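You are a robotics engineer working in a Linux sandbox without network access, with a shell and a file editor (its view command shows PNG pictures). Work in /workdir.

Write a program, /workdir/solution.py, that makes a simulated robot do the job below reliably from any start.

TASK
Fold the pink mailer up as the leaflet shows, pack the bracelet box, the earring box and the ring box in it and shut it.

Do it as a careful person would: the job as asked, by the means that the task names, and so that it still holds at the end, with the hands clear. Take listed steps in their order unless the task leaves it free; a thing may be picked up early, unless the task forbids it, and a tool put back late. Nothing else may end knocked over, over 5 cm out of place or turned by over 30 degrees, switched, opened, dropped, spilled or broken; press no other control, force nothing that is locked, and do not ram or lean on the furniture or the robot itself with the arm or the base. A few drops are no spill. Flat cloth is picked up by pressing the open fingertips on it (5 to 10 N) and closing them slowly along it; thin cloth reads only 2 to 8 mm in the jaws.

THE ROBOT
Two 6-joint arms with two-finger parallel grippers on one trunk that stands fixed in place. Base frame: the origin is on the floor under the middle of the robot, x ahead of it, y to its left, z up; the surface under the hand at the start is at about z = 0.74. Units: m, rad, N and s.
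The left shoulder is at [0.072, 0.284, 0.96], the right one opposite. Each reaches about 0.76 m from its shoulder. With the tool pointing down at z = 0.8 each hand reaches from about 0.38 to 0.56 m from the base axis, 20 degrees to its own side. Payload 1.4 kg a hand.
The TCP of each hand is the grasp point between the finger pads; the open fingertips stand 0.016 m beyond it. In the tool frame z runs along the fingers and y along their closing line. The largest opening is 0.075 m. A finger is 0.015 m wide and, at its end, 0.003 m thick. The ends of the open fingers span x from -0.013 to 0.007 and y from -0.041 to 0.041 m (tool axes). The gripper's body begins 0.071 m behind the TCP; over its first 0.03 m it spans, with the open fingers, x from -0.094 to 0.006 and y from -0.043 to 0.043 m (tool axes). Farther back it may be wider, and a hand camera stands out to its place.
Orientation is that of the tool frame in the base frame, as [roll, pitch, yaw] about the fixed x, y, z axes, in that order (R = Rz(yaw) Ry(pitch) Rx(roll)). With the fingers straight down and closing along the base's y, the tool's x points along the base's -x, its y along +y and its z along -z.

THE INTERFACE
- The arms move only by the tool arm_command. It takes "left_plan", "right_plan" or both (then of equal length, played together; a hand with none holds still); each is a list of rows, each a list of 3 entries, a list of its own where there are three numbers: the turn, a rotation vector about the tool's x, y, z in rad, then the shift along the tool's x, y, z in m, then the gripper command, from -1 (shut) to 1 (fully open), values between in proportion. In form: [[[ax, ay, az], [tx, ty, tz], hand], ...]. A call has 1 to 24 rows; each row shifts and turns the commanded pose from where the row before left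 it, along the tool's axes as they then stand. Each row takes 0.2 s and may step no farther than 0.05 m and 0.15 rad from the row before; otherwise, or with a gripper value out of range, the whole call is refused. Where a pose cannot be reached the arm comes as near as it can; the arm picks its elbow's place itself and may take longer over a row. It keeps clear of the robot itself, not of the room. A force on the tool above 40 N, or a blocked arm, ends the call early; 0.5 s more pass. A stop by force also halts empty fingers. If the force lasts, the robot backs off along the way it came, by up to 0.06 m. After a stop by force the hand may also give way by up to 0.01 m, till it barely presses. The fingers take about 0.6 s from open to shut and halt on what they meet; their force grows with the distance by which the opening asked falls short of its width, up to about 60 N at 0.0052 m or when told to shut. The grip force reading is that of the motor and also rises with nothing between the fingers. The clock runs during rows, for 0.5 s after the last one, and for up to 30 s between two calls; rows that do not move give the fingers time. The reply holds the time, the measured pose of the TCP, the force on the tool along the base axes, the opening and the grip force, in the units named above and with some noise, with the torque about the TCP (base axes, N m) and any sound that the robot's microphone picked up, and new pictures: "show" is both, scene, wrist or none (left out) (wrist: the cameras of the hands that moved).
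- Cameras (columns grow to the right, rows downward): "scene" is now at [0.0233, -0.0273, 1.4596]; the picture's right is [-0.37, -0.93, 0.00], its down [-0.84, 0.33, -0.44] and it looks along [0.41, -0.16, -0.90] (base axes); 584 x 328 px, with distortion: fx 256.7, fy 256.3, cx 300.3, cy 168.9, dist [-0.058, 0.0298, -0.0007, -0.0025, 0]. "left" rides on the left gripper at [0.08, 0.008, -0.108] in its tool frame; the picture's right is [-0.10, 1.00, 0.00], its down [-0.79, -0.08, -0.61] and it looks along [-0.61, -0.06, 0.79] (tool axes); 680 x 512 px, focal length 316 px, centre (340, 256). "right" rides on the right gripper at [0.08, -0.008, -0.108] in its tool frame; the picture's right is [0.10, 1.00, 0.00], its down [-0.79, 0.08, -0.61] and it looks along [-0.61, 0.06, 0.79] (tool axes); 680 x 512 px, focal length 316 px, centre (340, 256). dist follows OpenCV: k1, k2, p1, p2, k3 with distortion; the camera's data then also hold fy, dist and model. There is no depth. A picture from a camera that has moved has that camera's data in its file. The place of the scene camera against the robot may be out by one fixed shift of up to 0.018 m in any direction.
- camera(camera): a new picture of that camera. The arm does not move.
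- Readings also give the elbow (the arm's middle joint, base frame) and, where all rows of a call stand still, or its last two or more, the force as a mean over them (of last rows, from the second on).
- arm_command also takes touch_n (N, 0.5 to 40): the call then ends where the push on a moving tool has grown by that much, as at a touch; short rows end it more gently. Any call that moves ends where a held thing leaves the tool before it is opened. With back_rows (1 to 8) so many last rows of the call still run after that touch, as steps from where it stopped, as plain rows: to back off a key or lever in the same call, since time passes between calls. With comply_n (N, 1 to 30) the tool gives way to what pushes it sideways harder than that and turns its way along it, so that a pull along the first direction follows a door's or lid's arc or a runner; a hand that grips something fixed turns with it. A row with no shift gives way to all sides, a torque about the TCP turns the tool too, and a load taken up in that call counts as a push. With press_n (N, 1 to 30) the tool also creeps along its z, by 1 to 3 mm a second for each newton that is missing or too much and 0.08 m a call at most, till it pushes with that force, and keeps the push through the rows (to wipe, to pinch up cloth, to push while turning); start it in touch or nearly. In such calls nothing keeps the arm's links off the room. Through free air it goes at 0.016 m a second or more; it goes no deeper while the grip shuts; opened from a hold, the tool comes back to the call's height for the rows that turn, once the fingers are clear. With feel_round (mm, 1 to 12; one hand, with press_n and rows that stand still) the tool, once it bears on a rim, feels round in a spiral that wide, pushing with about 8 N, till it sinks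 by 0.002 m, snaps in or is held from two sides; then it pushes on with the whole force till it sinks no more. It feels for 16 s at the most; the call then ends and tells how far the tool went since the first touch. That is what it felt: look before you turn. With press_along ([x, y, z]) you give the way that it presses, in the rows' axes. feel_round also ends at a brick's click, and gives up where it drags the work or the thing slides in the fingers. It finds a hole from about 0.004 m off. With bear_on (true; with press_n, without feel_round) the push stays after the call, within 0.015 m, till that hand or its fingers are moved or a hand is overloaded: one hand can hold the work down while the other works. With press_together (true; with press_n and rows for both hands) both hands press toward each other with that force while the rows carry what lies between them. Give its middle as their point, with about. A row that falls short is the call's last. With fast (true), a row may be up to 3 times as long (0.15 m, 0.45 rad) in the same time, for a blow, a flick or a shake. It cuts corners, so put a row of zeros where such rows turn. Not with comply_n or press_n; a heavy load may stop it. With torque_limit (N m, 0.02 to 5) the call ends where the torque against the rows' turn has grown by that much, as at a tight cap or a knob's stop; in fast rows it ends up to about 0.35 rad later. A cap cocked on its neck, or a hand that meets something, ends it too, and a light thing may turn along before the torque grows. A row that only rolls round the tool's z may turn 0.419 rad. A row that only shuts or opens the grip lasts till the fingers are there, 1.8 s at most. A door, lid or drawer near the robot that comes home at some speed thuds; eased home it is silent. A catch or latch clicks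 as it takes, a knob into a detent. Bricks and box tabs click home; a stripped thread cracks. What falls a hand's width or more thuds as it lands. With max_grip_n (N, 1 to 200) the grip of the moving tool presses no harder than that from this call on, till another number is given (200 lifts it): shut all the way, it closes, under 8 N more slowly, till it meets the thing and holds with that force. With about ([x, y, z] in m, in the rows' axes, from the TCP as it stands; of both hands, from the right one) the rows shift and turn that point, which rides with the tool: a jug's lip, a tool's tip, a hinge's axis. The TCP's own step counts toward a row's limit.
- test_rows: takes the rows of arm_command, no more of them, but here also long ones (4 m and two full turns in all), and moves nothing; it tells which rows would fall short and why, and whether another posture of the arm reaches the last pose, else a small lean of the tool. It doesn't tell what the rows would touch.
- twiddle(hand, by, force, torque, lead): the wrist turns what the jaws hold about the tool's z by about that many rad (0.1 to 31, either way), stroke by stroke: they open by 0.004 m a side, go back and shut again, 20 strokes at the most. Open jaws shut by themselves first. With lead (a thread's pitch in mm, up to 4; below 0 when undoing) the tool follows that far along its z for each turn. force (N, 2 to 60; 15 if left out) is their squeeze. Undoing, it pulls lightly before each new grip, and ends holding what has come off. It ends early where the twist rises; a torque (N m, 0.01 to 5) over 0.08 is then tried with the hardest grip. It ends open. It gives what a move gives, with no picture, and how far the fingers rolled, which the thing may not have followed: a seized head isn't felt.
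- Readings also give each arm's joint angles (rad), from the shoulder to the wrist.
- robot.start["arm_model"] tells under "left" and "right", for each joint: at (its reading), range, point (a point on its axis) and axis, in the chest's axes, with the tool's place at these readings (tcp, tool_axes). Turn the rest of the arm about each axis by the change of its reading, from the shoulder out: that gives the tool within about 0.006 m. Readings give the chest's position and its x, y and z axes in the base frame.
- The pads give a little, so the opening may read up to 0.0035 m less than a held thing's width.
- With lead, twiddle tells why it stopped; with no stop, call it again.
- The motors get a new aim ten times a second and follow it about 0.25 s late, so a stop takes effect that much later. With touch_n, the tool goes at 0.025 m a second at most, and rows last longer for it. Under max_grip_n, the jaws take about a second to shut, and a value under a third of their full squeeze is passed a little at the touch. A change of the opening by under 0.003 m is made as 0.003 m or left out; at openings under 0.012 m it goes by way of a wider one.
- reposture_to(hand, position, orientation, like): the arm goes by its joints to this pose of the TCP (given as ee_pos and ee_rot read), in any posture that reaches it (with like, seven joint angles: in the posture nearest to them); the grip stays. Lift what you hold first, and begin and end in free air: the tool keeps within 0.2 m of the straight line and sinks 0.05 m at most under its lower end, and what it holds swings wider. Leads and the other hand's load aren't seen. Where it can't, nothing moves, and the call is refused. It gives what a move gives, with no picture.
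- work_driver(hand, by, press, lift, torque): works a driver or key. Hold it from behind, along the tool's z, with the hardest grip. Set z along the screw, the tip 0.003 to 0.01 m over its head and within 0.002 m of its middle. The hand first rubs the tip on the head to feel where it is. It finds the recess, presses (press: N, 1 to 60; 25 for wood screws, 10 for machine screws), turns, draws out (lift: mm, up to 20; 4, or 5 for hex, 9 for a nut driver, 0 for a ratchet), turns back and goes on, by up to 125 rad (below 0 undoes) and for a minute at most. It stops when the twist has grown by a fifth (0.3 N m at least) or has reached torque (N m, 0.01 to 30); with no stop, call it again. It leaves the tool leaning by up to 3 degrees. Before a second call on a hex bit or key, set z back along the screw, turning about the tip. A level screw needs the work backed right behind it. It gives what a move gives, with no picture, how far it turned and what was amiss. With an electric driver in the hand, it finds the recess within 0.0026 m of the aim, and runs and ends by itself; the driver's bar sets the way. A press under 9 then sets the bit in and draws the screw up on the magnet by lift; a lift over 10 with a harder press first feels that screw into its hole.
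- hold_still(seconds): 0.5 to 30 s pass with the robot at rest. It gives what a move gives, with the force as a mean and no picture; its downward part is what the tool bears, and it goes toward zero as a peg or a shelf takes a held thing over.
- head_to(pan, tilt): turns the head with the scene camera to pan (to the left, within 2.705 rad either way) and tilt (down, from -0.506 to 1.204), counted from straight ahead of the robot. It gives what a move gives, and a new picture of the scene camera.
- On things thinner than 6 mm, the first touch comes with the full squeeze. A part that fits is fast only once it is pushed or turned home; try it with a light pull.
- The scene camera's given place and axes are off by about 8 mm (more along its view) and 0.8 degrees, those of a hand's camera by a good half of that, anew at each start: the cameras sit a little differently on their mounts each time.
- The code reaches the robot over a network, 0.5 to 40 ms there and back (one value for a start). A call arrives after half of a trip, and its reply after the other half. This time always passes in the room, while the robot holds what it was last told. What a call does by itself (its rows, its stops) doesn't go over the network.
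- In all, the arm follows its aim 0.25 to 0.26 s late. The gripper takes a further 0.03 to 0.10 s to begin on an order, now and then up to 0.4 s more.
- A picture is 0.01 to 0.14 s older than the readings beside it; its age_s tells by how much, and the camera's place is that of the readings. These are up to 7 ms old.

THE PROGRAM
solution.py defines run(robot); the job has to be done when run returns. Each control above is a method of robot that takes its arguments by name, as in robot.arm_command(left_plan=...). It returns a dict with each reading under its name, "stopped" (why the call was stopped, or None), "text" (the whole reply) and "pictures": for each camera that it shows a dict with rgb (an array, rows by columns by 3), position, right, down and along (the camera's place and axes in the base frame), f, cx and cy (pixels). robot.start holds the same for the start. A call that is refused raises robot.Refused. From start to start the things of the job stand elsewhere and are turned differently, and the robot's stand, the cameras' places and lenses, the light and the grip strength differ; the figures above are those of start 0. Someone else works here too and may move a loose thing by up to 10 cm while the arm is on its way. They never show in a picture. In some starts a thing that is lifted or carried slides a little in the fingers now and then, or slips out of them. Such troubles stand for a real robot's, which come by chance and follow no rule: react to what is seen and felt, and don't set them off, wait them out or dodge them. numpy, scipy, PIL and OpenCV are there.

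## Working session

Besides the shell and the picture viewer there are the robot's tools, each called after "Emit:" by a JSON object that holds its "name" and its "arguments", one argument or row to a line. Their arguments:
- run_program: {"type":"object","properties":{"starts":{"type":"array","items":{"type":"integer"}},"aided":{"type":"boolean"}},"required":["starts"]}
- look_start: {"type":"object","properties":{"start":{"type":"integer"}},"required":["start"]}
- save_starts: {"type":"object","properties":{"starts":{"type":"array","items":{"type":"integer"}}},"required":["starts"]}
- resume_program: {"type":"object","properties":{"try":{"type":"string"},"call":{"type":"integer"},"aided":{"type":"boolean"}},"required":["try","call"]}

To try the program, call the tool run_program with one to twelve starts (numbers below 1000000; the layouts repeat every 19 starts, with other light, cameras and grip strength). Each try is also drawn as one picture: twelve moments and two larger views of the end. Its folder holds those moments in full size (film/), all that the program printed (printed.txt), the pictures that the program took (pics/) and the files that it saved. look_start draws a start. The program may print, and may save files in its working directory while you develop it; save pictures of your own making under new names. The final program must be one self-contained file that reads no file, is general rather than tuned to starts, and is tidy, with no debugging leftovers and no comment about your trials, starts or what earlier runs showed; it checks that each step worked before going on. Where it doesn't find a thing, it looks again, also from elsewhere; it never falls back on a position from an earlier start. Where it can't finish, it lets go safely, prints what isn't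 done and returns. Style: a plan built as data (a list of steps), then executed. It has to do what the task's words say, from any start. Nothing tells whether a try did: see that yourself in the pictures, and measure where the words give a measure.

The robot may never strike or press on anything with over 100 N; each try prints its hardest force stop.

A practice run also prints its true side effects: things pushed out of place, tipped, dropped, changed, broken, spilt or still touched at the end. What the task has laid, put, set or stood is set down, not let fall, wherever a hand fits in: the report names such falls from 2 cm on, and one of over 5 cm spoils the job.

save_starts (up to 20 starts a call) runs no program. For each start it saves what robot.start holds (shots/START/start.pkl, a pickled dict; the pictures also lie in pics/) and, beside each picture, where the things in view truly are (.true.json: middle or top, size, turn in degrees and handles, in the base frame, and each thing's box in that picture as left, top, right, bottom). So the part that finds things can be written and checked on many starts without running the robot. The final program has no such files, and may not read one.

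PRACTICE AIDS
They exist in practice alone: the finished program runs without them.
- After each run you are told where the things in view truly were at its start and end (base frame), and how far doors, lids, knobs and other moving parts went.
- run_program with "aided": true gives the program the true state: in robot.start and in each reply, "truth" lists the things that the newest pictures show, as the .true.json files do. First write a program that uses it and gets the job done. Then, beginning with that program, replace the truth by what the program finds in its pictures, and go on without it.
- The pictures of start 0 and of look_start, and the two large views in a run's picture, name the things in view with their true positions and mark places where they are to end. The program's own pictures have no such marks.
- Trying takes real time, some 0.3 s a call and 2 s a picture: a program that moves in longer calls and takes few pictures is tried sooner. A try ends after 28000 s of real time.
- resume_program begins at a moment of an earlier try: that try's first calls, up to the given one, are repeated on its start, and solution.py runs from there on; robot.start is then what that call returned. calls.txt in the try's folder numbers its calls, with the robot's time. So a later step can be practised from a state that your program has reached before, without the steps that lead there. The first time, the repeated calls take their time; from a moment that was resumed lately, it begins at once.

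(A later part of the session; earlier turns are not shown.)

```bash
cd /workdir; cat src/d_folds.py
```

```text
# ---------------------------------------------------------------- touching the card

BLANK = Thing('mailer', mailer_panels(), CARD / 2, CARD)


def panel(name, angles):
    """A panel's pose in the mailer's frame."""
    return BLANK.unfold(angles)[name]


def moment(angle, length, rest=0):
    """What it takes, in N mm, to bend a crease of some length from its rest to an angle."""
    peak = max(angle, rest / 0.58 + 10.5)
    return 0.11 * length * (10.5 + 0.075 * (peak - 10.5)) * np.clip((angle - rest) / (peak - rest), 0, 1)


def against(name, angles, point, rot, force=0.0, opening=0.0, side=0):
    """The shut fingers, or one finger, pushing on the outer face of a panel at a point of the flat blank."""
    frame = panel(name, angles)
    normal = np.abs(rot.T @ frame.rot[:, 2])
    gap = 6 * normal[0] + (1.5 if side else 3) * normal[1]
    return Spot(frame @ (*point, -gap), rot, finger(side, opening + 3), opening, force * frame.rot[:, 2])


def shifted(spot, x=0, y=0, z=0):
    """A spot somewhat away from another, with no push."""
    return spot._replace(at=vec(x, y, z) + spot.at, push=np.zeros(3))


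def overbend(rig, arm, path, first, last, back, by):
    """Card springs back: push a panel well past its place, let the crease set, and ease off."""
    rig.go(arm, *map(path, series(first, last, by)), step=10)
    rig.dwell()
    rig.go(arm, *[shifted(path(angle)) for angle in series(last, back, 15)], step=20)


@contextmanager
def pinned(rig, arm, point, rot, force):
    """Hold the mailer down with the shut fingers while the other hand works."""
    at, back = vec(*point, CARD + 6 * abs(rot[2, 0]) + 3 * abs(rot[2, 1])), -rot[:, 2]
    rig.go(arm, Spot(at + 80 * back, rot), Spot(at + 10 * back + 6 * UP), Spot(at + 4 * UP),
           Spot(at + UP, push=-5 * UP), WAIT)
    rig.bear(arm, force, 9)
    yield
    rig.go(arm, Spot(at + 18 * UP), Spot(at + 15 * UP + 35 * back), Spot(at + 65 * UP + 35 * back))
    rig.resync(arm)


def press(rig, arm, spot, force):
    """Lower a spot till the hand bears on the card with a force; gives the place then aimed at."""
    def load(depth, step):
        rig.go(arm, shifted(spot, z=-depth), WAIT, WAIT, step=step)
        return arm.force[2]

    free, depth = load(-6, 20), force / 3 - 1
    for _ in range(5):
        missing = force + free - load(depth, 4)
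        if -4 < missing < 2.5:
            break
        depth += np.clip(missing / 3, -3, 3)
    return spot.at - depth * UP


def pinch_spot(s, x, y, width, tilt):
    """One open finger just inside a crease on side s, the other just beyond the edge of its flap."""
    return Spot(vec(x, s * (y - 5), CARD + 6 * sin(tilt)), ry(-tilt) @ DOWN, finger(-s, width + 11), width + 11)


def pinch_up(rig, arm, x, y, width, tilt):
    """Tip a flat flap up by its edge, far enough for a finger to get under it."""
    s, spot = arm.sign, pinch_spot(arm.sign, x, y, width, tilt)
    back, tip, roll = -spot.rot[:, 2], spot.tip, 0
    top = next((top for top in range(44, 24, -3)
                if arm.comfort(spot._replace(rot=rx(s * top) @ spot.rot), rig.mailer.pose) > 1), 24)
    tilted = spot._replace(rot=rx(-1.2 * s) @ spot.rot)
    rig.approach(arm, shifted(tilted, *40 * back))
    at = press(rig, arm, tilted, 18)
    rig.go(arm, Spot(at, tip=tip), max_grip_n=8)
    rig.go(arm, WAIT, WAIT, WAIT)
    if arm.width > width - 1:
        at, tip = at + (0, 3 * s, 0), finger(-s, width + 5)
        for roll, sink, twist, grip in ((4, 0, 0.45, 8), (14, 0.7, 4, 8), (top, top / 20, 4, 14)):
            rig.go(arm, Spot(at - sink * UP, rx(s * roll) @ spot.rot, tip), twist=twist, max_grip_n=grip)
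            if arm.width < width - 6:
                break
    rig.go(arm, Spot(at, None, tip, WIDE), WAIT, WAIT, Spot(at + 12 * UP, None, tip, WIDE),
           Spot(at + 35 * back, rx(s * roll / 3) @ spot.rot, tip, WIDE), Spot(at + 60 * back, spot.rot, tip, WIDE),
           max_grip_n=200)


INNER_WALL = 0, 161, 57.8, 0
LID_WING = 184, 81.7, 51.6, 20


def lift_inner_wall(rig, side):
    pinch_up(rig, rig.arm(side), *INNER_WALL)


def lift_wing(rig):
    pinch_up(rig, rig.right, *LID_WING)


# ---------------------------------------------------------------- sliding the mailer

def glide(start, goal):
    """The poses on the way from one place on the table to another."""
    change = start.change_to(goal)
    count = int(np.linalg.norm(change[:3]) / 15 + abs(change[5]) / 4) + 1
    return [start.nudged(change * (index + 1) / count) for index in range(count)]


def tow(rig, arm, grip, goal):
    start = rig.mailer.pose
    rig.go(arm, *[Spot(pose @ grip.at, pose.rot @ grip.rot) for pose in glide(start, goal)], frame=Pose())
    rig.mailer.pose = goal


def flap_grip(arm):
    side = arm.side
    angles = {f'{side} outer wall': 2, f'{side} wall top': 6, f'{side} inner wall': 32}
    return Spot(panel(f'{side} inner wall', angles) @ (0, arm.sign * 200, CARD / 2), arm.hand(180, 90, 50))


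def slide_by_flap(rig, arm, goal):
    """Take the lifted inner wall between the fingers and draw the mailer along."""
    s, grip = arm.sign, flap_grip(arm)
    edge = 161 + 57.8 * cos(rig.mailer.angles[f'{arm.side} inner wall'])

    def scoop(out, up=0):
        return Spot((0, s * (edge + out), 7 + up), grip.rot, finger(s, 30), 30)

    rig.go(arm, scoop(25, 50), scoop(12))
    rig.go(arm, scoop(-7), grip._replace(opening=30), step=8)
    rig.go(arm, grip, WAIT, max_grip_n=40)
    tow(rig, arm, grip, goal)
    rig.go(arm, grip._replace(opening=30), scoop(-5), scoop(14), scoop(25, 60), step=12, max_grip_n=200)


def slide_by_wall(rig, arm, goal):
    """Take a finished side wall between the fingers and draw the mailer along."""
    grip = Spot(vec(-12, arm.sign * 90, 38), arm.hand(180, 180, 28))
    astride = grip._replace(opening=40)
    above = shifted(astride, *-70 * grip.rot[:, 2])
    rig.go(arm, above, astride, grip, WAIT, max_grip_n=25)
    tow(rig, arm, grip, goal)
    rig.go(arm, astride, above, max_grip_n=200)


# ---------------------------------------------------------------- the front and back walls

def reach_under_lid(rig, arm, y):
    """Slip the shut fingers under the lifted wing and on under the lid."""
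    s = arm.sign
    rig.go(arm, Spot((182, s * 160, 70), arm.hand(180, 90, 54)), Spot((182, s * 145, 5)), Spot((182, s * 112, 5)),
           step=20)
    rig.go(arm, Spot((181, s * 110, 22), arm.hand(180, 90, 68)), Spot((180, s * 100, 34), arm.hand(180, 90, 80)),
           Spot((179, s * y, 36)), step=8)


def crease_front_wall(rig):
    """With the front wall held flat, lift the rest of the blank: afterwards the wall stands up a little."""
    arm, holder = rig.right, rig.left
    rot = arm.hand(180, 90, 80)

    def path(angle):
        angles = {'front wall': angle, 'back wall': angle / 8, 'lid': angle / 30}
        tipped = panel('front wall', angles).inverse()
        spot = against('lid', angles, (180, -ramp(angle, {9: 75, 30: 65})), tipped.rot.T @ rot)
        return Spot(tipped @ spot.at, rot)

    with pinned(rig, holder, (-92, 40), holder.hand(90, 90, 35), 15):
        reach_under_lid(rig, arm, 75)
        rig.go(arm, *map(path, series(9, 58, 4)), step=15)
        rig.go(arm, *map(path, series(58, 9, 6)), step=25)
        rig.go(arm, Spot((180, -100, 22), arm.hand(180, 90, 68)), Spot((182, -150, 20)))


def raise_back_wall(rig):
    arm, holder, rest = rig.right, rig.left, rig.mailer.angles['back wall']

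    def path(angle):
        lever = ramp(angle, {20: 125, 60: 75, 130: 64})
        rot = arm.hand(180, ramp(angle, {30: 90, 90: 85, 130: 90}), ramp(angle, {30: 80, 60: 72}))
        return against('back wall', {'back wall': angle}, (56.6 + lever, -62), rot, 0.6 + moment(angle, 180) / lever)

    with pinned(rig, holder, (-12, 15), holder.hand(90, 132, 34), 17):
        if rest < 30:
            reach_under_lid(rig, arm, 62)
        else:
            rig.go(arm, shifted(path(rest - 12), y=-140), shifted(path(rest - 12)))
        overbend(rig, arm, path, max(18, rest - 12), 135, 70, 7)
        rig.go(arm, shifted(path(70), 10, -100))


def raise_front_wall(rig):
    arm, holder, rest = rig.right, rig.left, rig.mailer.angles['front wall']

    def path(angle):
        rot = arm.hand(90, ramp(angle, {20: 160, 90: 135}), ramp(angle, {20: 22, 90: 40}))
        force = moment(angle, 180, rest) / ramp(angle, {60: 60, 85: 48})
        face = against('front wall', {'front wall': angle}, (-104.6, -32), rot, force)
        edge = vec(-56.6 - 60 * cos(angle), -32, max(6.5, 60 * sin(angle) - 13.5))
        return Spot(face.at + ramp(angle, {20: 1, 80: 0}) * (edge - face.at), rot,
                    push=face.push + (ramp(angle, {20: 1, 40: 2.5, 100: 1.5}), 0, 0))

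    with pinned(rig, holder, (12, 22), holder.hand(120, 100, 32), 17):
        rig.go(arm, shifted(path(rest), -12, z=90), shifted(path(rest), -12))
        overbend(rig, arm, path, rest - 8, 148, 68, 8)
        rig.go(arm, shifted(path(68), -15, -30, 60))


# ---------------------------------------------------------------- the ears

def fold_back_ear(rig, side):
    arm, ear = rig.arm(side), f'{side} back ear'
    s, holder, wall, rest = arm.sign, rig.other(arm), rig.mailer.angles['back wall'], rig.mailer.angles[ear]

    def path(angle):
        angles = {'back wall': wall + ramp(angle, {0: 3, 40: 14, 90: 8}) * (90 - wall) / 22, ear: angle}
        rot = arm.hand(ramp(angle, {0: 255, 60: 240}), ramp(angle, {0: 105, 100: 120, 160: 130}), 40)
        point = 56.6 + ramp(angle, {0: 24, 60: 18, 160: 12}), s * 131
        return against(ear, angles, point, rot, moment(angle, 55, rest) / 41)

    with pinned(rig, holder, (0, -s * 45), holder.hand(100, 95, 27), 12):
        start = path(rest - 25)
        rig.go(arm, shifted(start, 0, s * 50, 50), shifted(start, 0, s * 25, 2), shifted(start, z=2))
        overbend(rig, arm, path, rest - 25, 142 + 5 * rig.attempt, 75, 12)
        rig.go(arm, shifted(path(75), 0, s * 50, 70))
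        rig.stand_by(arm)


def fold_front_ear(rig, side):
    """Grip the ear from above and turn it with the wrist."""
    arm, ear = rig.arm(side), f'{side} front ear'
    s, holder = arm.sign, rig.other(arm)
    rot = np.c_[(0, -s, 0), (0, 0, -s), (1, 0, 0)]
    wall, first = rig.mailer.angles['front wall'] + 1, max(18, rig.mailer.angles[ear])

    def grip(angle, wall, opening=0, lift=0):
        frame = panel(ear, {'front wall': wall, ear: angle})
        return Spot(frame @ (-86.6 - lift, s * 115.8, CARD / 2), frame.rot @ rot, opening=opening)

    with pinned(rig, holder, (0, -s * 132), holder.hand(100, 95, 20), 10):
        rig.go(arm, grip(first, wall, 44, 70), grip(first, wall, 44))
        rig.go(arm, grip(first, wall), WAIT, WAIT, max_grip_n=30)
        rig.go(arm, grip(max(60, first), 85), grip(100, 85), grip(145 + 5 * rig.attempt, 85), step=10)
        rig.dwell()
        rig.go(arm, grip(110, 86), grip(88, 86), step=10)
        rig.go(arm, grip(88, 86, 24), WAIT, WAIT, grip(88, 86, 24, 60), max_grip_n=200)


# ---------------------------------------------------------------- the side walls

def rolling_path(rig, arm):
    """One finger on the inner wall as its direction goes round; the other comes to back the outer wall."""
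    s, names = arm.sign, [f'{arm.side} {name}' for name in ('outer wall', 'wall top', 'inner wall')]
    first = sum(rig.mailer.angles[name] for name in names)

    def from_rest(name, table):
        rest = rig.mailer.angles[name]
        return {first: rest, **{x: max(value, rest) for x, value in table.items() if x > first + 15}}

    outer = from_rest(names[0], {60: 30, 105: 60, 150: 88, 170: 90, 236: 90})
    top = from_rest(names[1], {60: 7, 105: 12, 150: 20, 170: 24, 236: 24})

    def path(angle):
        angles = ramp(angle, outer), ramp(angle, top)
        lean = ramp(angle, {30: 54, 100: 45, 150: 25, 200: 18, 240: 3})
        spot = partial(against, names[2], dict(zip(names, (*angles, angle - sum(angles)))),
                       (ramp(angle, {100: -6, 200: 20}), s * ramp(angle, {30: 211, 100: 205})),
                       rx(-s * lean) @ ry(-ramp(angle, {30: 0, 150: 25, 215: 48})) @ DOWN,
                       ramp(angle, {15: 0, 60: 1.5, 170: 2}), side=-s)
        span = (ramp(angle, {170: 112.3, 200: 99.3}) - abs(spot().at[1])) / cos(lean) - 3
        return spot(opening=min(ramp(angle, {70: 0, 140: WIDE}), max(0, span) if angle > 150 else WIDE))

    return path, first


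@contextmanager
def back_wall_upright(rig, arm):
    """Press on a back ear, which both holds the mailer and pulls the back wall up square."""
    ear, rest = f'{arm.side} back ear', rig.mailer.angles['back wall']

    def on_ear(wall, lift=0, force=0, pull=0):
        x, _, z = panel(ear, {'back wall': wall, ear: 86}) @ (112, arm.sign * 114.8, CARD / 2)
        return Spot((x, arm.sign * (74 - 0.4 * force), z + 4 + lift), arm.hand(264, 90, 40), push=(-pull, 0, -force))

    rig.go(arm, on_ear(rest, 70), on_ear(rest, 8))
    rig.go(arm, on_ear(rest), on_ear(rest, 0, 10), on_ear(max(80, rest), 0, 10, 1), on_ear(88, 0, 10, 1), WAIT, step=4)
    rig.bear(arm, 10, 3)
    yield
    rig.go(arm, on_ear(86, 0, 2), on_ear(82, 5), on_ear(82, 20), on_ear(82, 80))
    rig.resync(arm)


def astride_wall(arm, height, opening=0, force=0):
    """The fingers on both faces of a side wall and the palm over its top."""
    return Spot((-38, arm.sign * 89.5, height), ry(-48) @ DOWN, PALM, opening, -force * UP)


def roll_over(rig, arm, path):
    rig.go(arm, *map(path, series(174, 236, 6)), step=5)
    rig.go(arm, astride_wall(arm, 71, None), astride_wall(arm, 71), WAIT, WAIT, WAIT, max_grip_n=30)


def latch(rig, arm):
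    """Press the doubled wall down with the palm till its tabs click into the base."""
    astride, clicks = partial(astride_wall, arm), rig.clicks
    for _ in range(3):
        rig.go(arm, astride(71, 15), WAIT, astride(66, 15), WAIT)
        rig.go(arm, astride(66), WAIT, WAIT, WAIT, WAIT, max_grip_n=9)
        for force in (14, 22, 28, 33, 37):
            rig.go(arm, astride(64, 0, force), WAIT)
            if arm.force[2] > 31 or rig.clicks > clicks and force > 25:
                break
        rig.go(arm, astride(69))
        if rig.clicks > clicks:
            break
    rig.go(arm, astride(69, 50), WAIT, WAIT, astride(150, 50), max_grip_n=200)


def roll_side(rig, side):
    """Raise a side's outer wall, roll the inner wall over the ears and latch it."""
    arm = rig.arm(side)
    s, holder, (path, first) = arm.sign, rig.other(arm), rolling_path(rig, arm)
    back_is_square = rig.latched(holder.side)
    with pinned(rig, holder, (-5, -s * 35), holder.hand(100, 95, 27), 10):
        if first < 45:
            rig.go(arm, Spot((-6, s * 234, 65), path(first).rot), Spot((-6, s * 224, 5)),
                   Spot((-6, s * 210, 5), push=(0, -s, 0)), step=15)
        else:
            rig.go(arm, shifted(path(first), 0, s * 40, 50), shifted(path(first), 0, s * 15, 5), step=15)
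        rig.go(arm, *map(path, series(first + 5, 170, 8)), step=10)
        if back_is_square:
            roll_over(rig, arm, path)
            latch(rig, arm)
    if not back_is_square:
        with back_wall_upright(rig, holder):
            roll_over(rig, arm, path)
        latch(rig, arm)


# ---------------------------------------------------------------- the lid

UPRIGHT = -6.0  # the lid's angle while its flaps are worked on


def lid_panel(lid, name='lid', angle=0.0):
    return panel(name, {name: angle, 'back wall': 90, 'lid': lid})


def in_plane(arm, slant, camera=1):
    """Tool axes in a flat panel's plane, slanting from the lid's length to the arm's side; camera 1 is outward."""
    z, x = -vec(cos(slant), arm.sign * sin(slant), 0), camera * vec(-sin(slant), arm.sign * cos(slant), 0)
    return np.c_[x, np.cross(z, x), z]


def inner_finger(rot):
    """The finger on the inner side of a panel in whose plane the hand lies."""
    return int(np.sign(rot[2, 1]))


def wing_grip(arm, point, lid, angle, opening=0, out=0):
    frame, rot = lid_panel(lid, f'{arm.side} lid wing', angle), in_plane(arm, 72)
    return Spot(frame @ (vec(point[0], arm.sign * point[1], CARD / 2) - out * rot[:, 2]), frame.rot @ rot, TIP, opening)


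def flap_push(name, point, lid, angle, rot, opening, side, force):
    """A fingertip pushing on the outer face of a flap of the lid."""
    frame = lid_panel(lid, name, angle)
    gap = 1 + 3 * sin(max(0, angle)) + 3.5 * (angle < 30)
    return Spot(frame @ (*point, -gap), rot, finger(side, opening), opening, force * frame.rot[:, 2])


def wing_push(arm, rot, rest, angle, opening=0, share=0.5, lid=UPRIGHT):
    lever = ramp(angle, {0: 37, 120: 34})
    return flap_push(f'{arm.side} lid wing', (185.5, arm.sign * (81.7 + lever)), lid, angle,
                     lid_panel(UPRIGHT).rot @ rot, opening, inner_finger(rot), share * moment(angle, 100, rest) / lever)


def tuck_push(arm, rest, angle, opening=0, share=0.5):
    lever, rot = ramp(angle, {0: 41, 120: 38}), in_plane(arm, ramp(angle, {0: 45, 100: 32}))
    return flap_push('tuck flap', (227.4 + lever, arm.sign * ramp(angle, {0: 5, 100: -2})), UPRIGHT, angle,
                     ry(-ramp(angle, {0: 12, 100: 0})) @ lid_panel(UPRIGHT).rot @ rot, opening, inner_finger(rot),
                     share * moment(angle, 154, rest) / lever)


def tuck_pinch(arm, lid, pitch, depth):
    """One fingertip on the lid and one on the folded tuck flap, the hand pitched like a lid at some angle."""
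    outer, inner = depth * tan(lid - pitch) + 1.7, depth * tan(pitch + 64 - lid) + 1.7
    rot, crease = lid_panel(pitch).rot, lid_panel(lid) @ (227.4, -2 * arm.sign, CARD / 2)
    return Spot(crease + rot @ (3.2 - depth, 0, (inner - outer) / 2), rot @ in_plane(arm, 32), TIP, outer + inner,
                rot @ (-2, 0, 0))


@contextmanager
def lid_held(rig, arm):
    """Hold the lid upright by its side, across the flat wing."""
    lid, wing = rig.mailer.angles['lid'], rig.mailer.angles[f'{arm.side} lid wing']
    grip = partial(wing_grip, arm, (155.5, 63.7))
    rig.go(arm, grip(lid, wing, 50, 110), grip(lid, 0, 50), grip(lid, 0), WAIT, grip(UPRIGHT, 0), max_grip_n=200)
    yield grip(UPRIGHT, 0)
    rig.go(arm, grip(UPRIGHT, 0, 40), WAIT, grip(UPRIGHT - 4, 0, 40, 110))


@contextmanager
def backstop(rig, arm):
    """Keep the mailer from sliding or tipping backward, with the shut fingers behind its back wall."""
    s = arm.sign
    rig.go(arm, Spot((40, s * 170, 90), arm.hand(180, 90, 60)), Spot((85, s * 130, 35)), Spot((80, s * 55, 35)),
           Spot((66.5, s * 55, 35)), step=20)
    yield
    rig.go(arm, Spot((80, s * 55, 35)), Spot((85, s * 150, 60)))


def crease_right_wing(rig):
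    """Fold the wing back onto the lid with one finger, and squeeze the two so that it stays near square."""
    arm, holder, rest = rig.right, rig.left, rig.mailer.angles['right lid wing']
    lid, rot = lid_panel(UPRIGHT), in_plane(arm, 62, -1)
    push, first = partial(wing_push, arm, rot, rest), rest - 14 if rest > 30 else 0

    def clamp(opening, out=0, force=0):
        return Spot(lid @ (185.5, -51.7 - out, -max(0, opening - 16) / 3), lid.rot @ rot,
                    finger(-inner_finger(rot), opening), opening, (0, force, 0))

    with lid_held(rig, holder) as grip:
        start = push(first, ramp(first, {20: 0, 80: 56}))
        rig.go(arm, shifted(start, 32 * cos(first), -90, 20), shifted(start, 32 * cos(first), -5))
        rig.go(arm, *[push(angle, ramp(angle, {20: 0, 80: 56}), 0.8) for angle in series(first - 22, 125, 12)], step=10)
        rig.go(arm, clamp(38, 3, 4), clamp(26, 0, 4), WAIT, step=4, max_grip_n=200)
        reached = Pose(grip.at - grip.rot @ TIP, grip.rot) @ holder.pose.inverse() @ (arm.pose @ clamp(26).tip)
        depth = 81.7 + reached[1]
        rig.go(arm, clamp(3.4 + depth * tan(25 - 6 * rig.attempt), 0, 3), WAIT)
        rig.dwell()
        rig.go(arm, clamp(34, 0, 2), clamp(44, 30), clamp(44, 85))


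def crease_tuck_flap(rig):
    arm, rest = rig.right, max(0, rig.mailer.angles['tuck flap'])
    push = partial(tuck_push, arm, rest)
    with lid_held(rig, rig.left):
        rig.go(arm, Spot((40, -190, 190), arm.hand(180, 90, 40)), shifted(push(rest), 35, -130, 30),
               shifted(push(rest), 35, -20))
        rig.go(arm, *[push(angle, ramp(angle, {20: 0, 80: 58}), 0.9) for angle in series(rest - 24, 108, 12)], WAIT,
               step=10)
        rig.go(arm, shifted(push(80, 58)), shifted(push(50, 58)), shifted(push(50, 58), 0, -20, 35),
               shifted(push(50, 58), 0, -150, 35))


def shut_lid(rig):
    """Crease the left wing; then lower the lid by its tuck flap, guiding wing and flap inside the walls."""
    left, right, angles = rig.left, rig.right, rig.mailer.angles
    grip, lid, rest = partial(wing_grip, left, (162.5, 105.7)), angles['lid'], angles['left lid wing']
    with backstop(rig, right):
        rig.go(left, grip(lid, rest, 50, 80), grip(lid, rest, 50), grip(lid, rest), WAIT, grip(UPRIGHT, rest),
               max_grip_n=40)
        if rest < 50:
            rig.go(left, *[grip(UPRIGHT, angle) for angle in series(rest, 110, 12)])
            rig.dwell()
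        rig.go(left, grip(UPRIGHT, 90), grip(UPRIGHT, 63))

    rest = angles['tuck flap']
    push = partial(tuck_push, right, rest, opening=62)
    rig.go(right, Spot((60, -190, 170), right.hand(180, 90, 40)), shifted(push(rest - 10), 0, -140, 35),
           shifted(push(rest - 10), 0, -10, 25), push(rest - 10))
    rig.go(right, *map(push, series(rest - 10, 105, 11)), tuck_pinch(right, UPRIGHT, UPRIGHT, 17), step=8)
    rig.go(left, grip(UPRIGHT, 63, 24), grip(UPRIGHT, 63, 24, 60), max_grip_n=200)

    def lower(lid):
        return tuck_pinch(right, lid, ramp(lid, {12: UPRIGHT, 36: 8, 72: 40}), ramp(lid, {UPRIGHT: 17, 36: 22}))

    def close(lid, pitch, force):
        rot = in_plane(right, 32)
        return Spot(lid_panel(lid) @ (203.4, 2, -3), lid_panel(pitch).rot @ rot, finger(-inner_finger(rot), 46), 46,
                    -force * UP)

    guide, lids = partial(wing_push, left, in_plane(left, 60), 62), series(UPRIGHT, 36, 6)
    rig.go(left, Spot((-10, 175, 140), left.hand(180, 120, 65)), shifted(guide(62), 5, 50), shifted(guide(62), 5, 15))
    rig.go(left, *map(guide, series(53, 98, 9)), step=10)
    rig.move({left: [guide(98, lid=lid) for lid in lids], right: [lower(lid) for lid in lids]}, step=10)
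    rig.go(left, shifted(guide(98, lid=36), 0, 20), shifted(guide(98, lid=36), 0, 50, 20))
    with backstop(rig, left):
        rig.go(right, *map(lower, (45, 55, 63, 72)), step=6)
        rig.go(right, close(72, 20, 3), close(80, 10, 3), close(86, 6, 3), close(91, 6, 5), WAIT, step=6)
        rig.go(right, close(92, 6, 12), WAIT, step=6)
        rig.dwell()
    rig.go(right, shifted(close(90, 6, 0), z=5), shifted(close(90, 6, 0), z=70), step=15)
```

```bash
cd /workdir; cat src/e_plan.py; cat dev/truth.py dev/h_local.py
```

```text
# ---------------------------------------------------------------- getting one's bearings

SIGHTS = (((0, 60, 150), 0, 0, 0), ((20, 120, 110), 40, -10, 0), ((-40, 60, 130), 10, -25, -70),
          ((-10, 30, 130), 0, 0, -30), ((-20, 60, 120), 25, -5, 70), ((-30, 80, 100), 30, -30, 10))
FIXED = (0.01, 0.01, 0.01)


def calibrate(rig, arm):
    """Look at the flat blank from several sides to learn where the hand and its camera truly are."""
    mailer, s, sights = rig.mailer, arm.sign, []
    blank = mailer.pose
    frame = on_table(min(380, blank.at[0] + 40), blank.at[1] / 3, 0)
    for (x, y, z), tilt, lean, roll in SIGHTS:
        spot = Spot((x, s * y, z), ry(lean) @ rx(-s * tilt) @ rz(s * roll) @ DOWN, opening=WIDE)
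        view, = rig.views(rig.go(arm, spot, WAIT, frame=frame, show='wrist'))
        mailer.search(view, 0.2, 90, np.arange(-9, 10, 3))
        view.pose, view.doubt, mailer.pose = blank @ mailer.pose.inverse() @ view.pose, np.repeat((30, 6), 3), blank
        covariance = mailer.refine([view], (25, 15, 8, 5, 3, 2, 2), place_doubt=FIXED)[-6:, -6:]
        shown, missing = mailer.agreement([view])
        if shown > 2 * missing + 20:
            tips = view.fingertips(view.project(fingertips(arm.width), arm.mount))
            sights.append(Sight(view, arm.read, arm.joints, arm.width, covariance, tips))
            arm.calibrate(sights)
    rig.go(arm, Spot((250, s * 380, 220), DOWN, opening=WIDE), frame=BASE, step=40)
    if len(sights) < 4:
        raise Trouble(f'the {arm.side} camera did not make out the blank')


def get_bearings(rig):
    """Find the blank, calibrate the arms and the cameras against it, and map the table."""
    mailer = rig.mailer
    rig.call('head_to', pan=0.0, tilt=1.11)
    mailer.refine([rig.find(mailer)], (15, 8, 4, 3))
    for arm in rig.arms:
        arm.errors = np.zeros_like(arm.errors)
        calibrate(rig, arm)
    scene = rig.views(rig.call('camera', camera='scene'))[0]
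    shown, missing = mailer.agreement([scene], slack=5)
    if missing > shown / 2:
        raise Trouble('the mailer was moved meanwhile')

    shift = np.r_[(10, 0) - (rig.left.errors[6:8] + rig.right.errors[6:8]) / 2, 0]
    mailer.pose = Pose(shift) @ mailer.pose
    for arm in rig.arms:
        arm.errors[6:9] += shift
        arm.aim = None
    given, scene.pose, scene.doubt = scene.pose, Pose(shift) @ scene.pose, np.repeat((10, 1), 3)
    mailer.refine([scene], (8, 5, 3, 3), place_doubt=FIXED)
    rig.scene_mount = rig.scene_mount @ given.inverse() @ scene.pose

    views = rig.look_from(*VANTAGES[0]) + rig.look_from(*VANTAGES[1])
    for box in rig.boxes.values():
        if not any(box.search(view, SURELY_THERE[box.name]) for view in views[::3]):
            rig.find(box)
    bare = np.max([view.from_above(view.like('table')) for view in views], 0) > 0.5
    bare |= distance_to([corners for thing in (mailer, *rig.boxes.values()) for corners in thing.outlines(thing.pose)]) < 20
    rig.bare_table = cv2.medianBlur(bare.astype(np.uint8), 7)
    rig.table_front = MAP[(rig.bare_table.mean(1) > 0.3).argmax(), 0, 0]


def distance_to(outlines):
    """How far each cell of the map lies from the nearest of some outlines."""
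    free = np.ones(MAP.shape[:2], np.uint8)
    for corners in outlines:
        cv2.fillPoly(free, [np.rint((corners - MAP[0, 0])[:, 1::-1] / CELL).astype(np.int32)], 0)
    return CELL * cv2.distanceTransform(free, cv2.DIST_L2, 5)


# ---------------------------------------------------------------- where the work is done

# A place for the mailer, how far it may be off it, and the room that it and the hands need on the table there.
Station = namedtuple('Station', 'x y yaw distance angle room')
FLAT = Station(322, -30, -10, 14, 6, [(-125, 290, -150, 150), (-65, 65, -245, 245), (55, 285, -272, -150)])
WALLS = Station(402, 0, 0, 25, 7, [(-170, 160, -160, 160), (-65, 65, -235, 235), (-25, 100, -330, 330)])
FRONT = WALLS._replace(x=410, distance=14)
TRAY = Station(368, -22, 0, 13, 3.5, [])


def place_of(rig, station):
    return on_table(max(station.x, min(rig.table_front + 105, 355)), station.y, station.yaw)


def has_arrived(rig, station):
    leeway = 1 + rig.attempt / 3
    return rig.mailer.pose.near(place_of(rig, station), leeway * station.distance, leeway * station.angle)


def has_lip(rig, side):
    return rig.mailer.angles[f'{side} inner wall'] >= 11


def towing_arm(rig, station):
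    """The arm that can best take hold of the mailer and pull it to a station."""
    def merit(arm):
        here, wing = rig.mailer.pose, rig.mailer.angles[f'{arm.side} lid wing']
        ease = min(arm.comfort(spot, here) for spot in (pinch_spot(arm.sign, *INNER_WALL), flap_grip(arm)))
        pull = arm.sign * (station.y - here.at[1]) / 20
        return min(ease, 10) + pull + 15 * has_lip(rig, arm.side) + 100 * rig.latched(arm.side) - 50 * (wing > 45)

    return max(rig.arms, key=merit)


def slide(rig, station):
    arm = towing_arm(rig, station)
    (slide_by_wall if rig.latched(arm.side) else slide_by_flap)(rig, arm, place_of(rig, station))


def patches(pose, rectangles):
    return [pose @ np.c_[sheet(*rectangle), np.zeros(4)] for rectangle in rectangles]


def room_needed(rig, station):
    """What the blank and the hands sweep on the way to a station, and while they work there."""
    here, goal = rig.mailer.pose, place_of(rig, station)
    if has_arrived(rig, station):
        return patches(here, station.room)
    s = towing_arm(rig, station).sign
    return patches(goal, station.room) + [outline for pose in (here, *glide(here, goal)) for outline in (
        *patches(pose, [(-30, 40, s * 150, s * 255)]), *rig.mailer.outlines(pose))]


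def boxes_in_the_way(rig, station):
    distance = distance_to(room_needed(rig, station))
    return [box for box in rig.loose_boxes()
            if not box.pose or distance[distance_to(box.outlines(box.pose)[:1]) == 0].min() < 8]


def clear_the_way(rig, station):
    for box in rig.loose_boxes():
        if not box.pose:
            rig.find(box)
    for box in boxes_in_the_way(rig, station):
        park(rig, box, room_needed(rig, station) + patches(place_of(rig, WALLS), WALLS.room))
        rig.stand_by(*rig.arms)


# ---------------------------------------------------------------- the boxes

# A box's place in the mailer, the way the hand's camera points there, the hand's possible tilts toward that
# side, and the ways, counted from the box's length, in which the camera may point when the box is taken.
Slot = namedtuple('Slot', 'x y heading tilts quarters')
SLOTS = {'bracelet box': Slot(4, 0, 180, (28,), (0, 180)),
         'earring box': Slot(0, -44, -90, (10, -8), (90, 270)),
         'ring box': Slot(-6, 44, 90, (10, -8), (0, 90, 180, 270))}
Grip = namedtuple('Grip', 'ease arm frame tilt')


def on_box(tilt, height=0, opening=0):
    """The fingertips astride a box, in a frame at its foot whose x points to the hand's camera."""
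    return Spot((0, 0, 4 + 6 * abs(sin(tilt)) + height), ry(tilt) @ rz(180) @ DOWN, TIP, opening)


def grip_frames(box):
    return [box.pose @ Pose(rot=rz(quarter)) for quarter in SLOTS[box.name].quarters]


def best_grip(rig, box, tilts, goal):
    """The arm and the grip that are most at ease both where the box lies and at its goal."""
    grips = [Grip(min(arm.comfort(on_box(tilt), place) for place in (frame, goal)), arm, frame, tilt)
             for arm, frame, tilt in product(rig.arms, grip_frames(box), tilts)]
    return max(grips, key=lambda grip: min(grip.ease, 25) + grip.tilt / 10 + grip.arm.sign * box.pose.at[1] / 20)


def look_at(rig, arm, box, spot, frame):
    views = rig.views(rig.go(arm, spot, WAIT, frame=frame, show='wrist'))
    if not box.search(views[0], SURELY_THERE[box.name], 130):
        box.pose = None
        raise Trouble(f'the {box.name} is not where it was')
    box.settle(views)
    box.refine(views, (3, 2, 2))


def pick_up(rig, box, grip):
    """Come down on a box, looking on the way as it may be moved meanwhile, and grip it."""
    _, arm, frame, tilt = grip
    width, height = BOXES[box.name][SLOTS[box.name].quarters[0] == 0], 110
    for _ in range(6):
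        look_at(rig, arm, box, on_box(tilt, height, width + 20), frame)
        before, frame = frame, min(grip_frames(box), key=lambda other: abs(frame.change_to(other)[5]))
        if height < 50 and before.near(frame, 8, 8):
            break
        height = 35 if before.near(frame, 40, 45) else 110
    rig.go(arm, on_box(tilt, 22, width + 20), on_box(tilt, 0, width + 20), WAIT, frame=frame, step=12)
    rig.go(arm, on_box(tilt), WAIT, WAIT, WAIT, frame=frame, max_grip_n=22)
    if abs(arm.width - width + 1) > 5:
        raise Trouble(f'the fingers missed the {box.name}')
    return frame, width


def move_box(rig, box, grip, goal, way):
    """Carry a box along a way of frames and heights, lower it there and set it down at a goal close by."""
    _, arm, _, tilt = grip
    frame, width = pick_up(rig, box, grip)
    rig.go(arm, *[Spot(place @ on_box(tilt, height).at, place.rot @ on_box(tilt).rot)
                  for place, height in [(frame, 28), *way]], WAIT, frame=Pose(), step=20, carrying=True)
    if arm.width < width - 8:
        raise Trouble(f'the {box.name} slipped from the fingers')
    free, over = arm.force[2], way[-1][0]
    for place, height in (over, 12), (over, 4), (goal, 2), (goal, -1):
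        rig.go(arm, on_box(tilt, height), WAIT, frame=place, step=6, carrying=True)
        if arm.force[2] > free + 10:
            break
    rig.go(arm, on_box(tilt, height, width + 7), WAIT, WAIT, on_box(tilt, 30, width + 7), frame=place, step=10,
           max_grip_n=200)
    box.pose = on_table(*goal.at[:2], 0)
    look_at(rig, arm, box, on_box(tilt, 90, width + 7), goal)


def park(rig, box, keep_clear):
    """Put a box down on the nearest bare piece of table that is out of the way and well within reach."""
    others = [other.outlines(other.pose)[0] for other in rig.loose_boxes() if other is not box]
    room = np.minimum(distance_to(keep_clear + others) - 12, CELL * cv2.distanceTransform(rig.bare_table, cv2.DIST_L2, 5))
    places = MAP[::6, ::6][room[::6, ::6] > np.hypot(*BOXES[box.name][:2]) / 2 + 12]
    for x, y, _ in sorted(places, key=lambda place: np.linalg.norm(place - box.pose.at)):
        arm = rig.left if y > 0 else rig.right
        for goal in [on_table(x, y, arm.sign * heading) for heading in (180, 135)]:
            if max(arm.comfort(on_box(tilt), goal) for tilt in SLOTS[box.name].tilts) > 12:
                grip = best_grip(rig, box, (10, -15), goal)
                if grip.ease > 2:
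                    return move_box(rig, box, grip, goal, [(goal, 28)])
    raise Trouble(f'there is no free place for the {box.name}')


def pack(rig, name):
    box, slot, mailer = rig.boxes[name], SLOTS[name], rig.mailer.pose
    if not box.pose:
        rig.find(box)

    def place(x, y):
        return mailer @ Pose((x, y, CARD), rz(slot.heading))

    goal, over = place(slot.x, slot.y), place(slot.x, slot.y + 7 * np.sign(slot.y))
    if best_grip(rig, box, slot.tilts, goal).ease < 2:
        park(rig, box, patches(mailer, WALLS.room))
    beside = place(-10, 170 * np.sign((mailer.inverse() @ box.pose.at)[1]))
    move_box(rig, box, best_grip(rig, box, slot.tilts, goal), goal, [(beside, 28), (beside, 74), (over, 74), (over, 26)])
    x, y, _ = (mailer.inverse() @ box.outlines(box.pose)[0]).T
    if x.min() > -52 and x.max() < 60 and np.abs(y).max() < 78:
        rig.packed.add(name)


# ---------------------------------------------------------------- the plan

# What is done, how to tell that it is done, the creases it should leave changed, and what has to hold before.
Step = namedtuple('Step', 'name action done result needs', defaults=({}, ()))
TRIES = 4


def fold(name, action, crease, least, result, needs):
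    """A step that is done once a crease rests at some angle at least."""
    return Step(name, action, lambda rig: rig.mailer.angles[crease] >= least, result, needs)


def at(station):
    """The steps that get the mailer to a station, with room around it."""
    def side(rig):
        return towing_arm(rig, station).side

    clear = Step('move the boxes out of the way', partial(clear_the_way, station=station),
                 lambda rig: not station.room or not boxes_in_the_way(rig, station))
    lip = Step('lift an edge to pull by', lambda rig: lift_inner_wall(rig, side(rig)),
               lambda rig: has_lip(rig, side(rig)), {'left inner wall': 0, 'right inner wall': 0}, [clear])
    return [clear, Step('slide the mailer into place', partial(slide, station=station),
                        partial(has_arrived, station=station), {}, [lip, clear]), clear]


def make_plan():
    lips = {side: Step(f'lift the edge of the {side} inner wall', partial(lift_inner_wall, side=side),
                       partial(has_lip, side=side), {f'{side} inner wall': 18}) for side in SIDES}
    wing = fold('lift the edge of the right wing', lift_wing, 'right lid wing', 10, {'right lid wing': 16}, at(FLAT))
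    ears = {side: [fold(f'fold the {side} {end} ear in', partial(action, side=side), f'{side} {end} ear', 72,
                        {f'{side} {end} ear': 85}, at(WALLS))
                   for end, action in (('back', fold_back_ear), ('front', fold_front_ear))] for side in SIDES}
    return [
        Step('find the mailer and the boxes', get_bearings, lambda rig: rig.table_front),
        *[lip._replace(needs=at(FLAT)) for lip in lips.values()],
        fold('crease the front wall', crease_front_wall, 'front wall', 14, {'front wall': 22}, [wing, *at(FLAT)]),
        fold('raise the back wall', raise_back_wall, 'back wall', 62, {'back wall': 74, 'lid': -14}, at(FLAT)),
        fold('raise the front wall', raise_front_wall, 'front wall', 72, {'front wall': 83}, at(FRONT)),
        *ears['right'], *ears['left'],
        *[Step(f'roll the {side} side wall over and latch it', partial(roll_side, side=side),
               partial(Rig.latched, side=side), finished_side(side), [*ears[side], lips[side], *at(WALLS)])
          for side in ('right', 'left')],
        *[Step(f'pack the {name}', partial(pack, name=name), lambda rig, name=name: name in rig.packed, {}, at(TRAY))
          for name in BOXES],
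        fold('fold the right wing', crease_right_wing, 'right lid wing', 82, {'right lid wing': 92}, at(TRAY)),
        fold('fold the tuck flap', crease_tuck_flap, 'tuck flap', 40, {'tuck flap': 58}, at(TRAY)),
        fold('fold the left wing and shut the lid', shut_lid, 'lid', 84,
             {'lid': 90, 'tuck flap': 90, 'left lid wing': 90, 'right lid wing': 90}, at(TRAY))]


def carry_out(rig, step):
    """Try a step till the pictures show that it is done."""
    for attempt in range(TRIES + 1):
        rig.attempt = attempt
        if step.done(rig):
            return
        if attempt == TRIES:
            raise Trouble(f'could not {step.name}')
        for earlier in step.needs:
            carry_out(rig, earlier)
        rig.attempt = attempt
        if step.done(rig):
            return
        try:
            step.action(rig)
        except Trouble as trouble:
            print(f'Trying to {step.name}: {trouble}')
            rig.let_go()
        if rig.table_front:
            rig.survey(step.result)


def run(robot):
    rig, plan = Rig(robot), make_plan()
    for index, step in enumerate(plan):
        try:
            carry_out(rig, step)
        except Trouble as trouble:
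            rig.let_go()
            print(f'Stopped: {trouble}. Not done: ' + '; '.join(step.name for step in plan[index:]))
            return
    print('The mailer is folded, packed and shut.')
import pickle, base64, time, traceback, sys
np.set_printoptions(precision=1,suppress=True,linewidth=200)
SHORT={'left':'L','right':'R','front':'f','back':'b','ear':'e','wall':'','outer':'o','inner':'i','top':'t','lid':'lid','wing':'w','tuck':'tuck','flap':''}
def short(n): return ''.join(SHORT[w] for w in n.split()).replace('lidw','w')
def true_angles(o): return {t['name'][12:]:t['now'] for t in o.get('truth',[]) if 'now' in t and t['name'].startswith('pink mailer ')}
def true_mailer(o):
    d={t['name']:t for t in o.get('truth',[])}
    if 'pink mailer' not in d: return None
    m=d['pink mailer'];A=[0];B=[complex(*m['centre'][:2])*1e3]
    for k,v in {'left outer wall':93.3j,'right outer wall':-93.3j,'front wall':-56.6,'back wall':56.6}.items():
        if 'pink mailer '+k in d: A.append(v);B.append(complex(*d['pink mailer '+k]['pivot'][:2])*1e3)
    a=np.array(A,complex);b=np.array(B);r=((b-b.mean())*(a-a.mean()).conj()).sum()+2e4*np.exp(1j*np.radians(m['yaw']+90));r/=abs(r);c=b.mean()-r*a.mean()
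    return on_table(c.real,c.imag,np.degrees(np.angle(r)))
def true_box(o,name):
    return next((on_table(*(1e3*np.array(t['centre'][:2])),t['yaw']) for t in o.get('truth',[]) if t['name']==name),None)
def I(v): return ','.join('%d'%round(x) for x in v)
def xyy(p): return I((*p.at[:2],p.yaw))
def fmt(A): return ' '.join(sorted('%s=%.0f'%(short(n),a) for n,a in A.items() if abs(a)>1.5))
#!/usr/bin/env python3
# h_local.py key=value...: the program on my own model, seeing by truth.  layout=k first=i last=j
import sys,os,time,pickle,numpy as np
import sim,build,lay2
G={'__name__':'sol'};exec(compile(build.source()+open('/workdir/dev/truth.py').read(),'sol','exec'),G);globals().update({k:v for k,v in G.items() if k[0]!='_'})
Arm.SAG=np.zeros(6)
kw=dict(layout=13,first=1,last=99,verbose=0,gsm=4e-7,muf=.6,views=((200,30),),front=185,noise=0,state=None,snap=())
for a in sys.argv[1:]:
    k,v=a.split('=',1);kw[k]=eval(v)
O={k:kw.pop(k) for k in('layout','first','last','verbose','views','front','noise','state','snap')}
m,b=lay2.layout(O['layout']);b={n:v or (420,330,20) for n,v in b.items()};b.update(kw.pop('put',{}))
SIDE={s+k:v for s in('left','right') for k,v in {' inner wall':95,' outer wall':89,' wall top':84,' front ear':90,' back ear':90}.items()}
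PRE={'tray':dict(mailer=(380,0,0),latched=('right','left'),rest={'right lid wing':14,'back wall':88,'lid':-15,'front wall':88,**SIDE}),
     'ears':dict(mailer=(400,0,0),rest={'right lid wing':18,'back wall':79,'lid':-15,'front wall':83,'right inner wall':20,'left inner wall':20,'right front ear':85,'left front ear':85,'right back ear':85,'left back ear':85}),
     'lips':dict(mailer=(310,0,-10),rest={'right lid wing':17,'right inner wall':18,'left inner wall':18}),None:dict(mailer=m)}[O['state']]
kw={**PRE,**kw,'rest':{**PRE.get('rest',{}),**kw.get('rest',{})}}
robot=sim.Sim(boxes=[(BOXES[n],(*v[:2],740+BOXES[n][2]/2,v[2])) for n,v in b.items()],**kw)
HAND=np.r_[np.concatenate([f*(1,g,1)+(0,g*20,0) for f in sim.FING for g in(1,-1)]),sim.box(-94,6,-47,47,-85,-62),sim.box(60,115,-30,30,-145,-90)]
LOW=[];rng=np.random.default_rng(kw.get('seed',0))
class Local(Rig):
    touch=set()
    def see(s):
        o=robot.reply();s.mailer.pose=true_mailer(o).nudged(O['noise']*rng.normal(size=6)*(1,1,0,0,0,.3));s.mailer.angles.update({n:a+O['noise']*rng.normal() for n,a in true_angles(o).items()})
        for n,bx in s.boxes.items(): bx.pose=true_box(o,n)
    def views(s,reply): return [None]
    def track(s,views,expected): s.see();return True
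    def approach(s,arm,spot): s.go(arm,spot,WAIT)
    def find(s,thing): s.see()
    def interpolate(s,ways,frame,step,twist):
        rows,aims=super().interpolate(ways,frame,step,twist)
        for a in rows:
            for p,op in rows[a]:
                P=HAND.copy();P[:-16,1]+=np.sign(P[:-16,1])*(op/2-20);w=(s.mailer.pose.inverse()@p)@P;LOW.extend((STEP,*x) for x in w[w[:,2]<26])
        return rows,aims
    def move(s,ways,*k,show=None,**kw):
        o=super().move(ways,*k,show='x' if any(x in STEP for x in O['snap']) else None,**kw);t=robot.contacts()
        if O['verbose']:
            f=sys._getframe(1)
            while f.f_code.co_name in('go','move'): f=f.f_back
            print('   ',f.f_code.co_name,*['%s(%s) F(%s) w%.0f'%(a.side[0],I(s.mailer.pose.inverse()@(a.pose@TIP)),I(a.force),a.width) for a in ways],fmt(true_angles(o)),t,*([xyy(true_mailer(o).inverse()@true_box(o,n)) for n in s.packed] if O['verbose']>1 else []))
        s.touch|={x.split(':')[0] for x in t.split() if 'KEEP' in x or '!' in x or 'box' in x or any(p in x for p in('cam','wrist','motor','bar','fore','upper'))}
        return o
Thing.search=lambda *a,**k:False
def look_at(rig,arm,box,spot,frame):
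    rig.go(arm,spot,WAIT,frame=frame);box.pose=true_box(robot.reply(),box.name)
G['look_at']=look_at
def logged(step):
    def action(rig):
        global STEP;STEP=step.name;t=robot.d.time
        try: step.action(rig)
        finally:
            o=robot.reply();print('%4.0f %3.0fs %s: M%s'%(t,robot.d.time-t,step.name,xyy(true_mailer(o))),fmt({n:a for n,a in true_angles(o).items() if not(rig.latched(n.split()[0]) if n.split()[0] in SIDES and 'wing' not in n else 0)}),*sorted(rig.touch),*([xyy(true_mailer(o).inverse()@true_box(o,n) if 'pack' in STEP else true_box(o,n)) for n in BOXES] if 'box' in STEP else []),flush=True);rig.touch=set()
    return step._replace(action=action,needs=[logged(x) for x in step.needs])
os.chdir('/tmp');STEP='';rig=Local(robot);rig.table_front=O['front'];rig.bare_table=((MAP[...,0]>O['front'])&(MAP[...,0]<560)&(MAP[...,1]<415)&(MAP[...,1]>-540)).astype(np.uint8);rig.see();rig.survey()
t0=time.time()
try:
    for i,step in enumerate(make_plan()):
        if O['first']<=i<=O['last']: carry_out(rig,logged(step))
except Trouble as t: print('STOPPED',t)
finally:
    if robot.shots: robot.picture(O['views'])
    pickle.dump(LOW,open('/tmp/low.pkl','wb'));print('end %.0fs real %.0fs'%(robot.d.time,time.time()-t0))
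```

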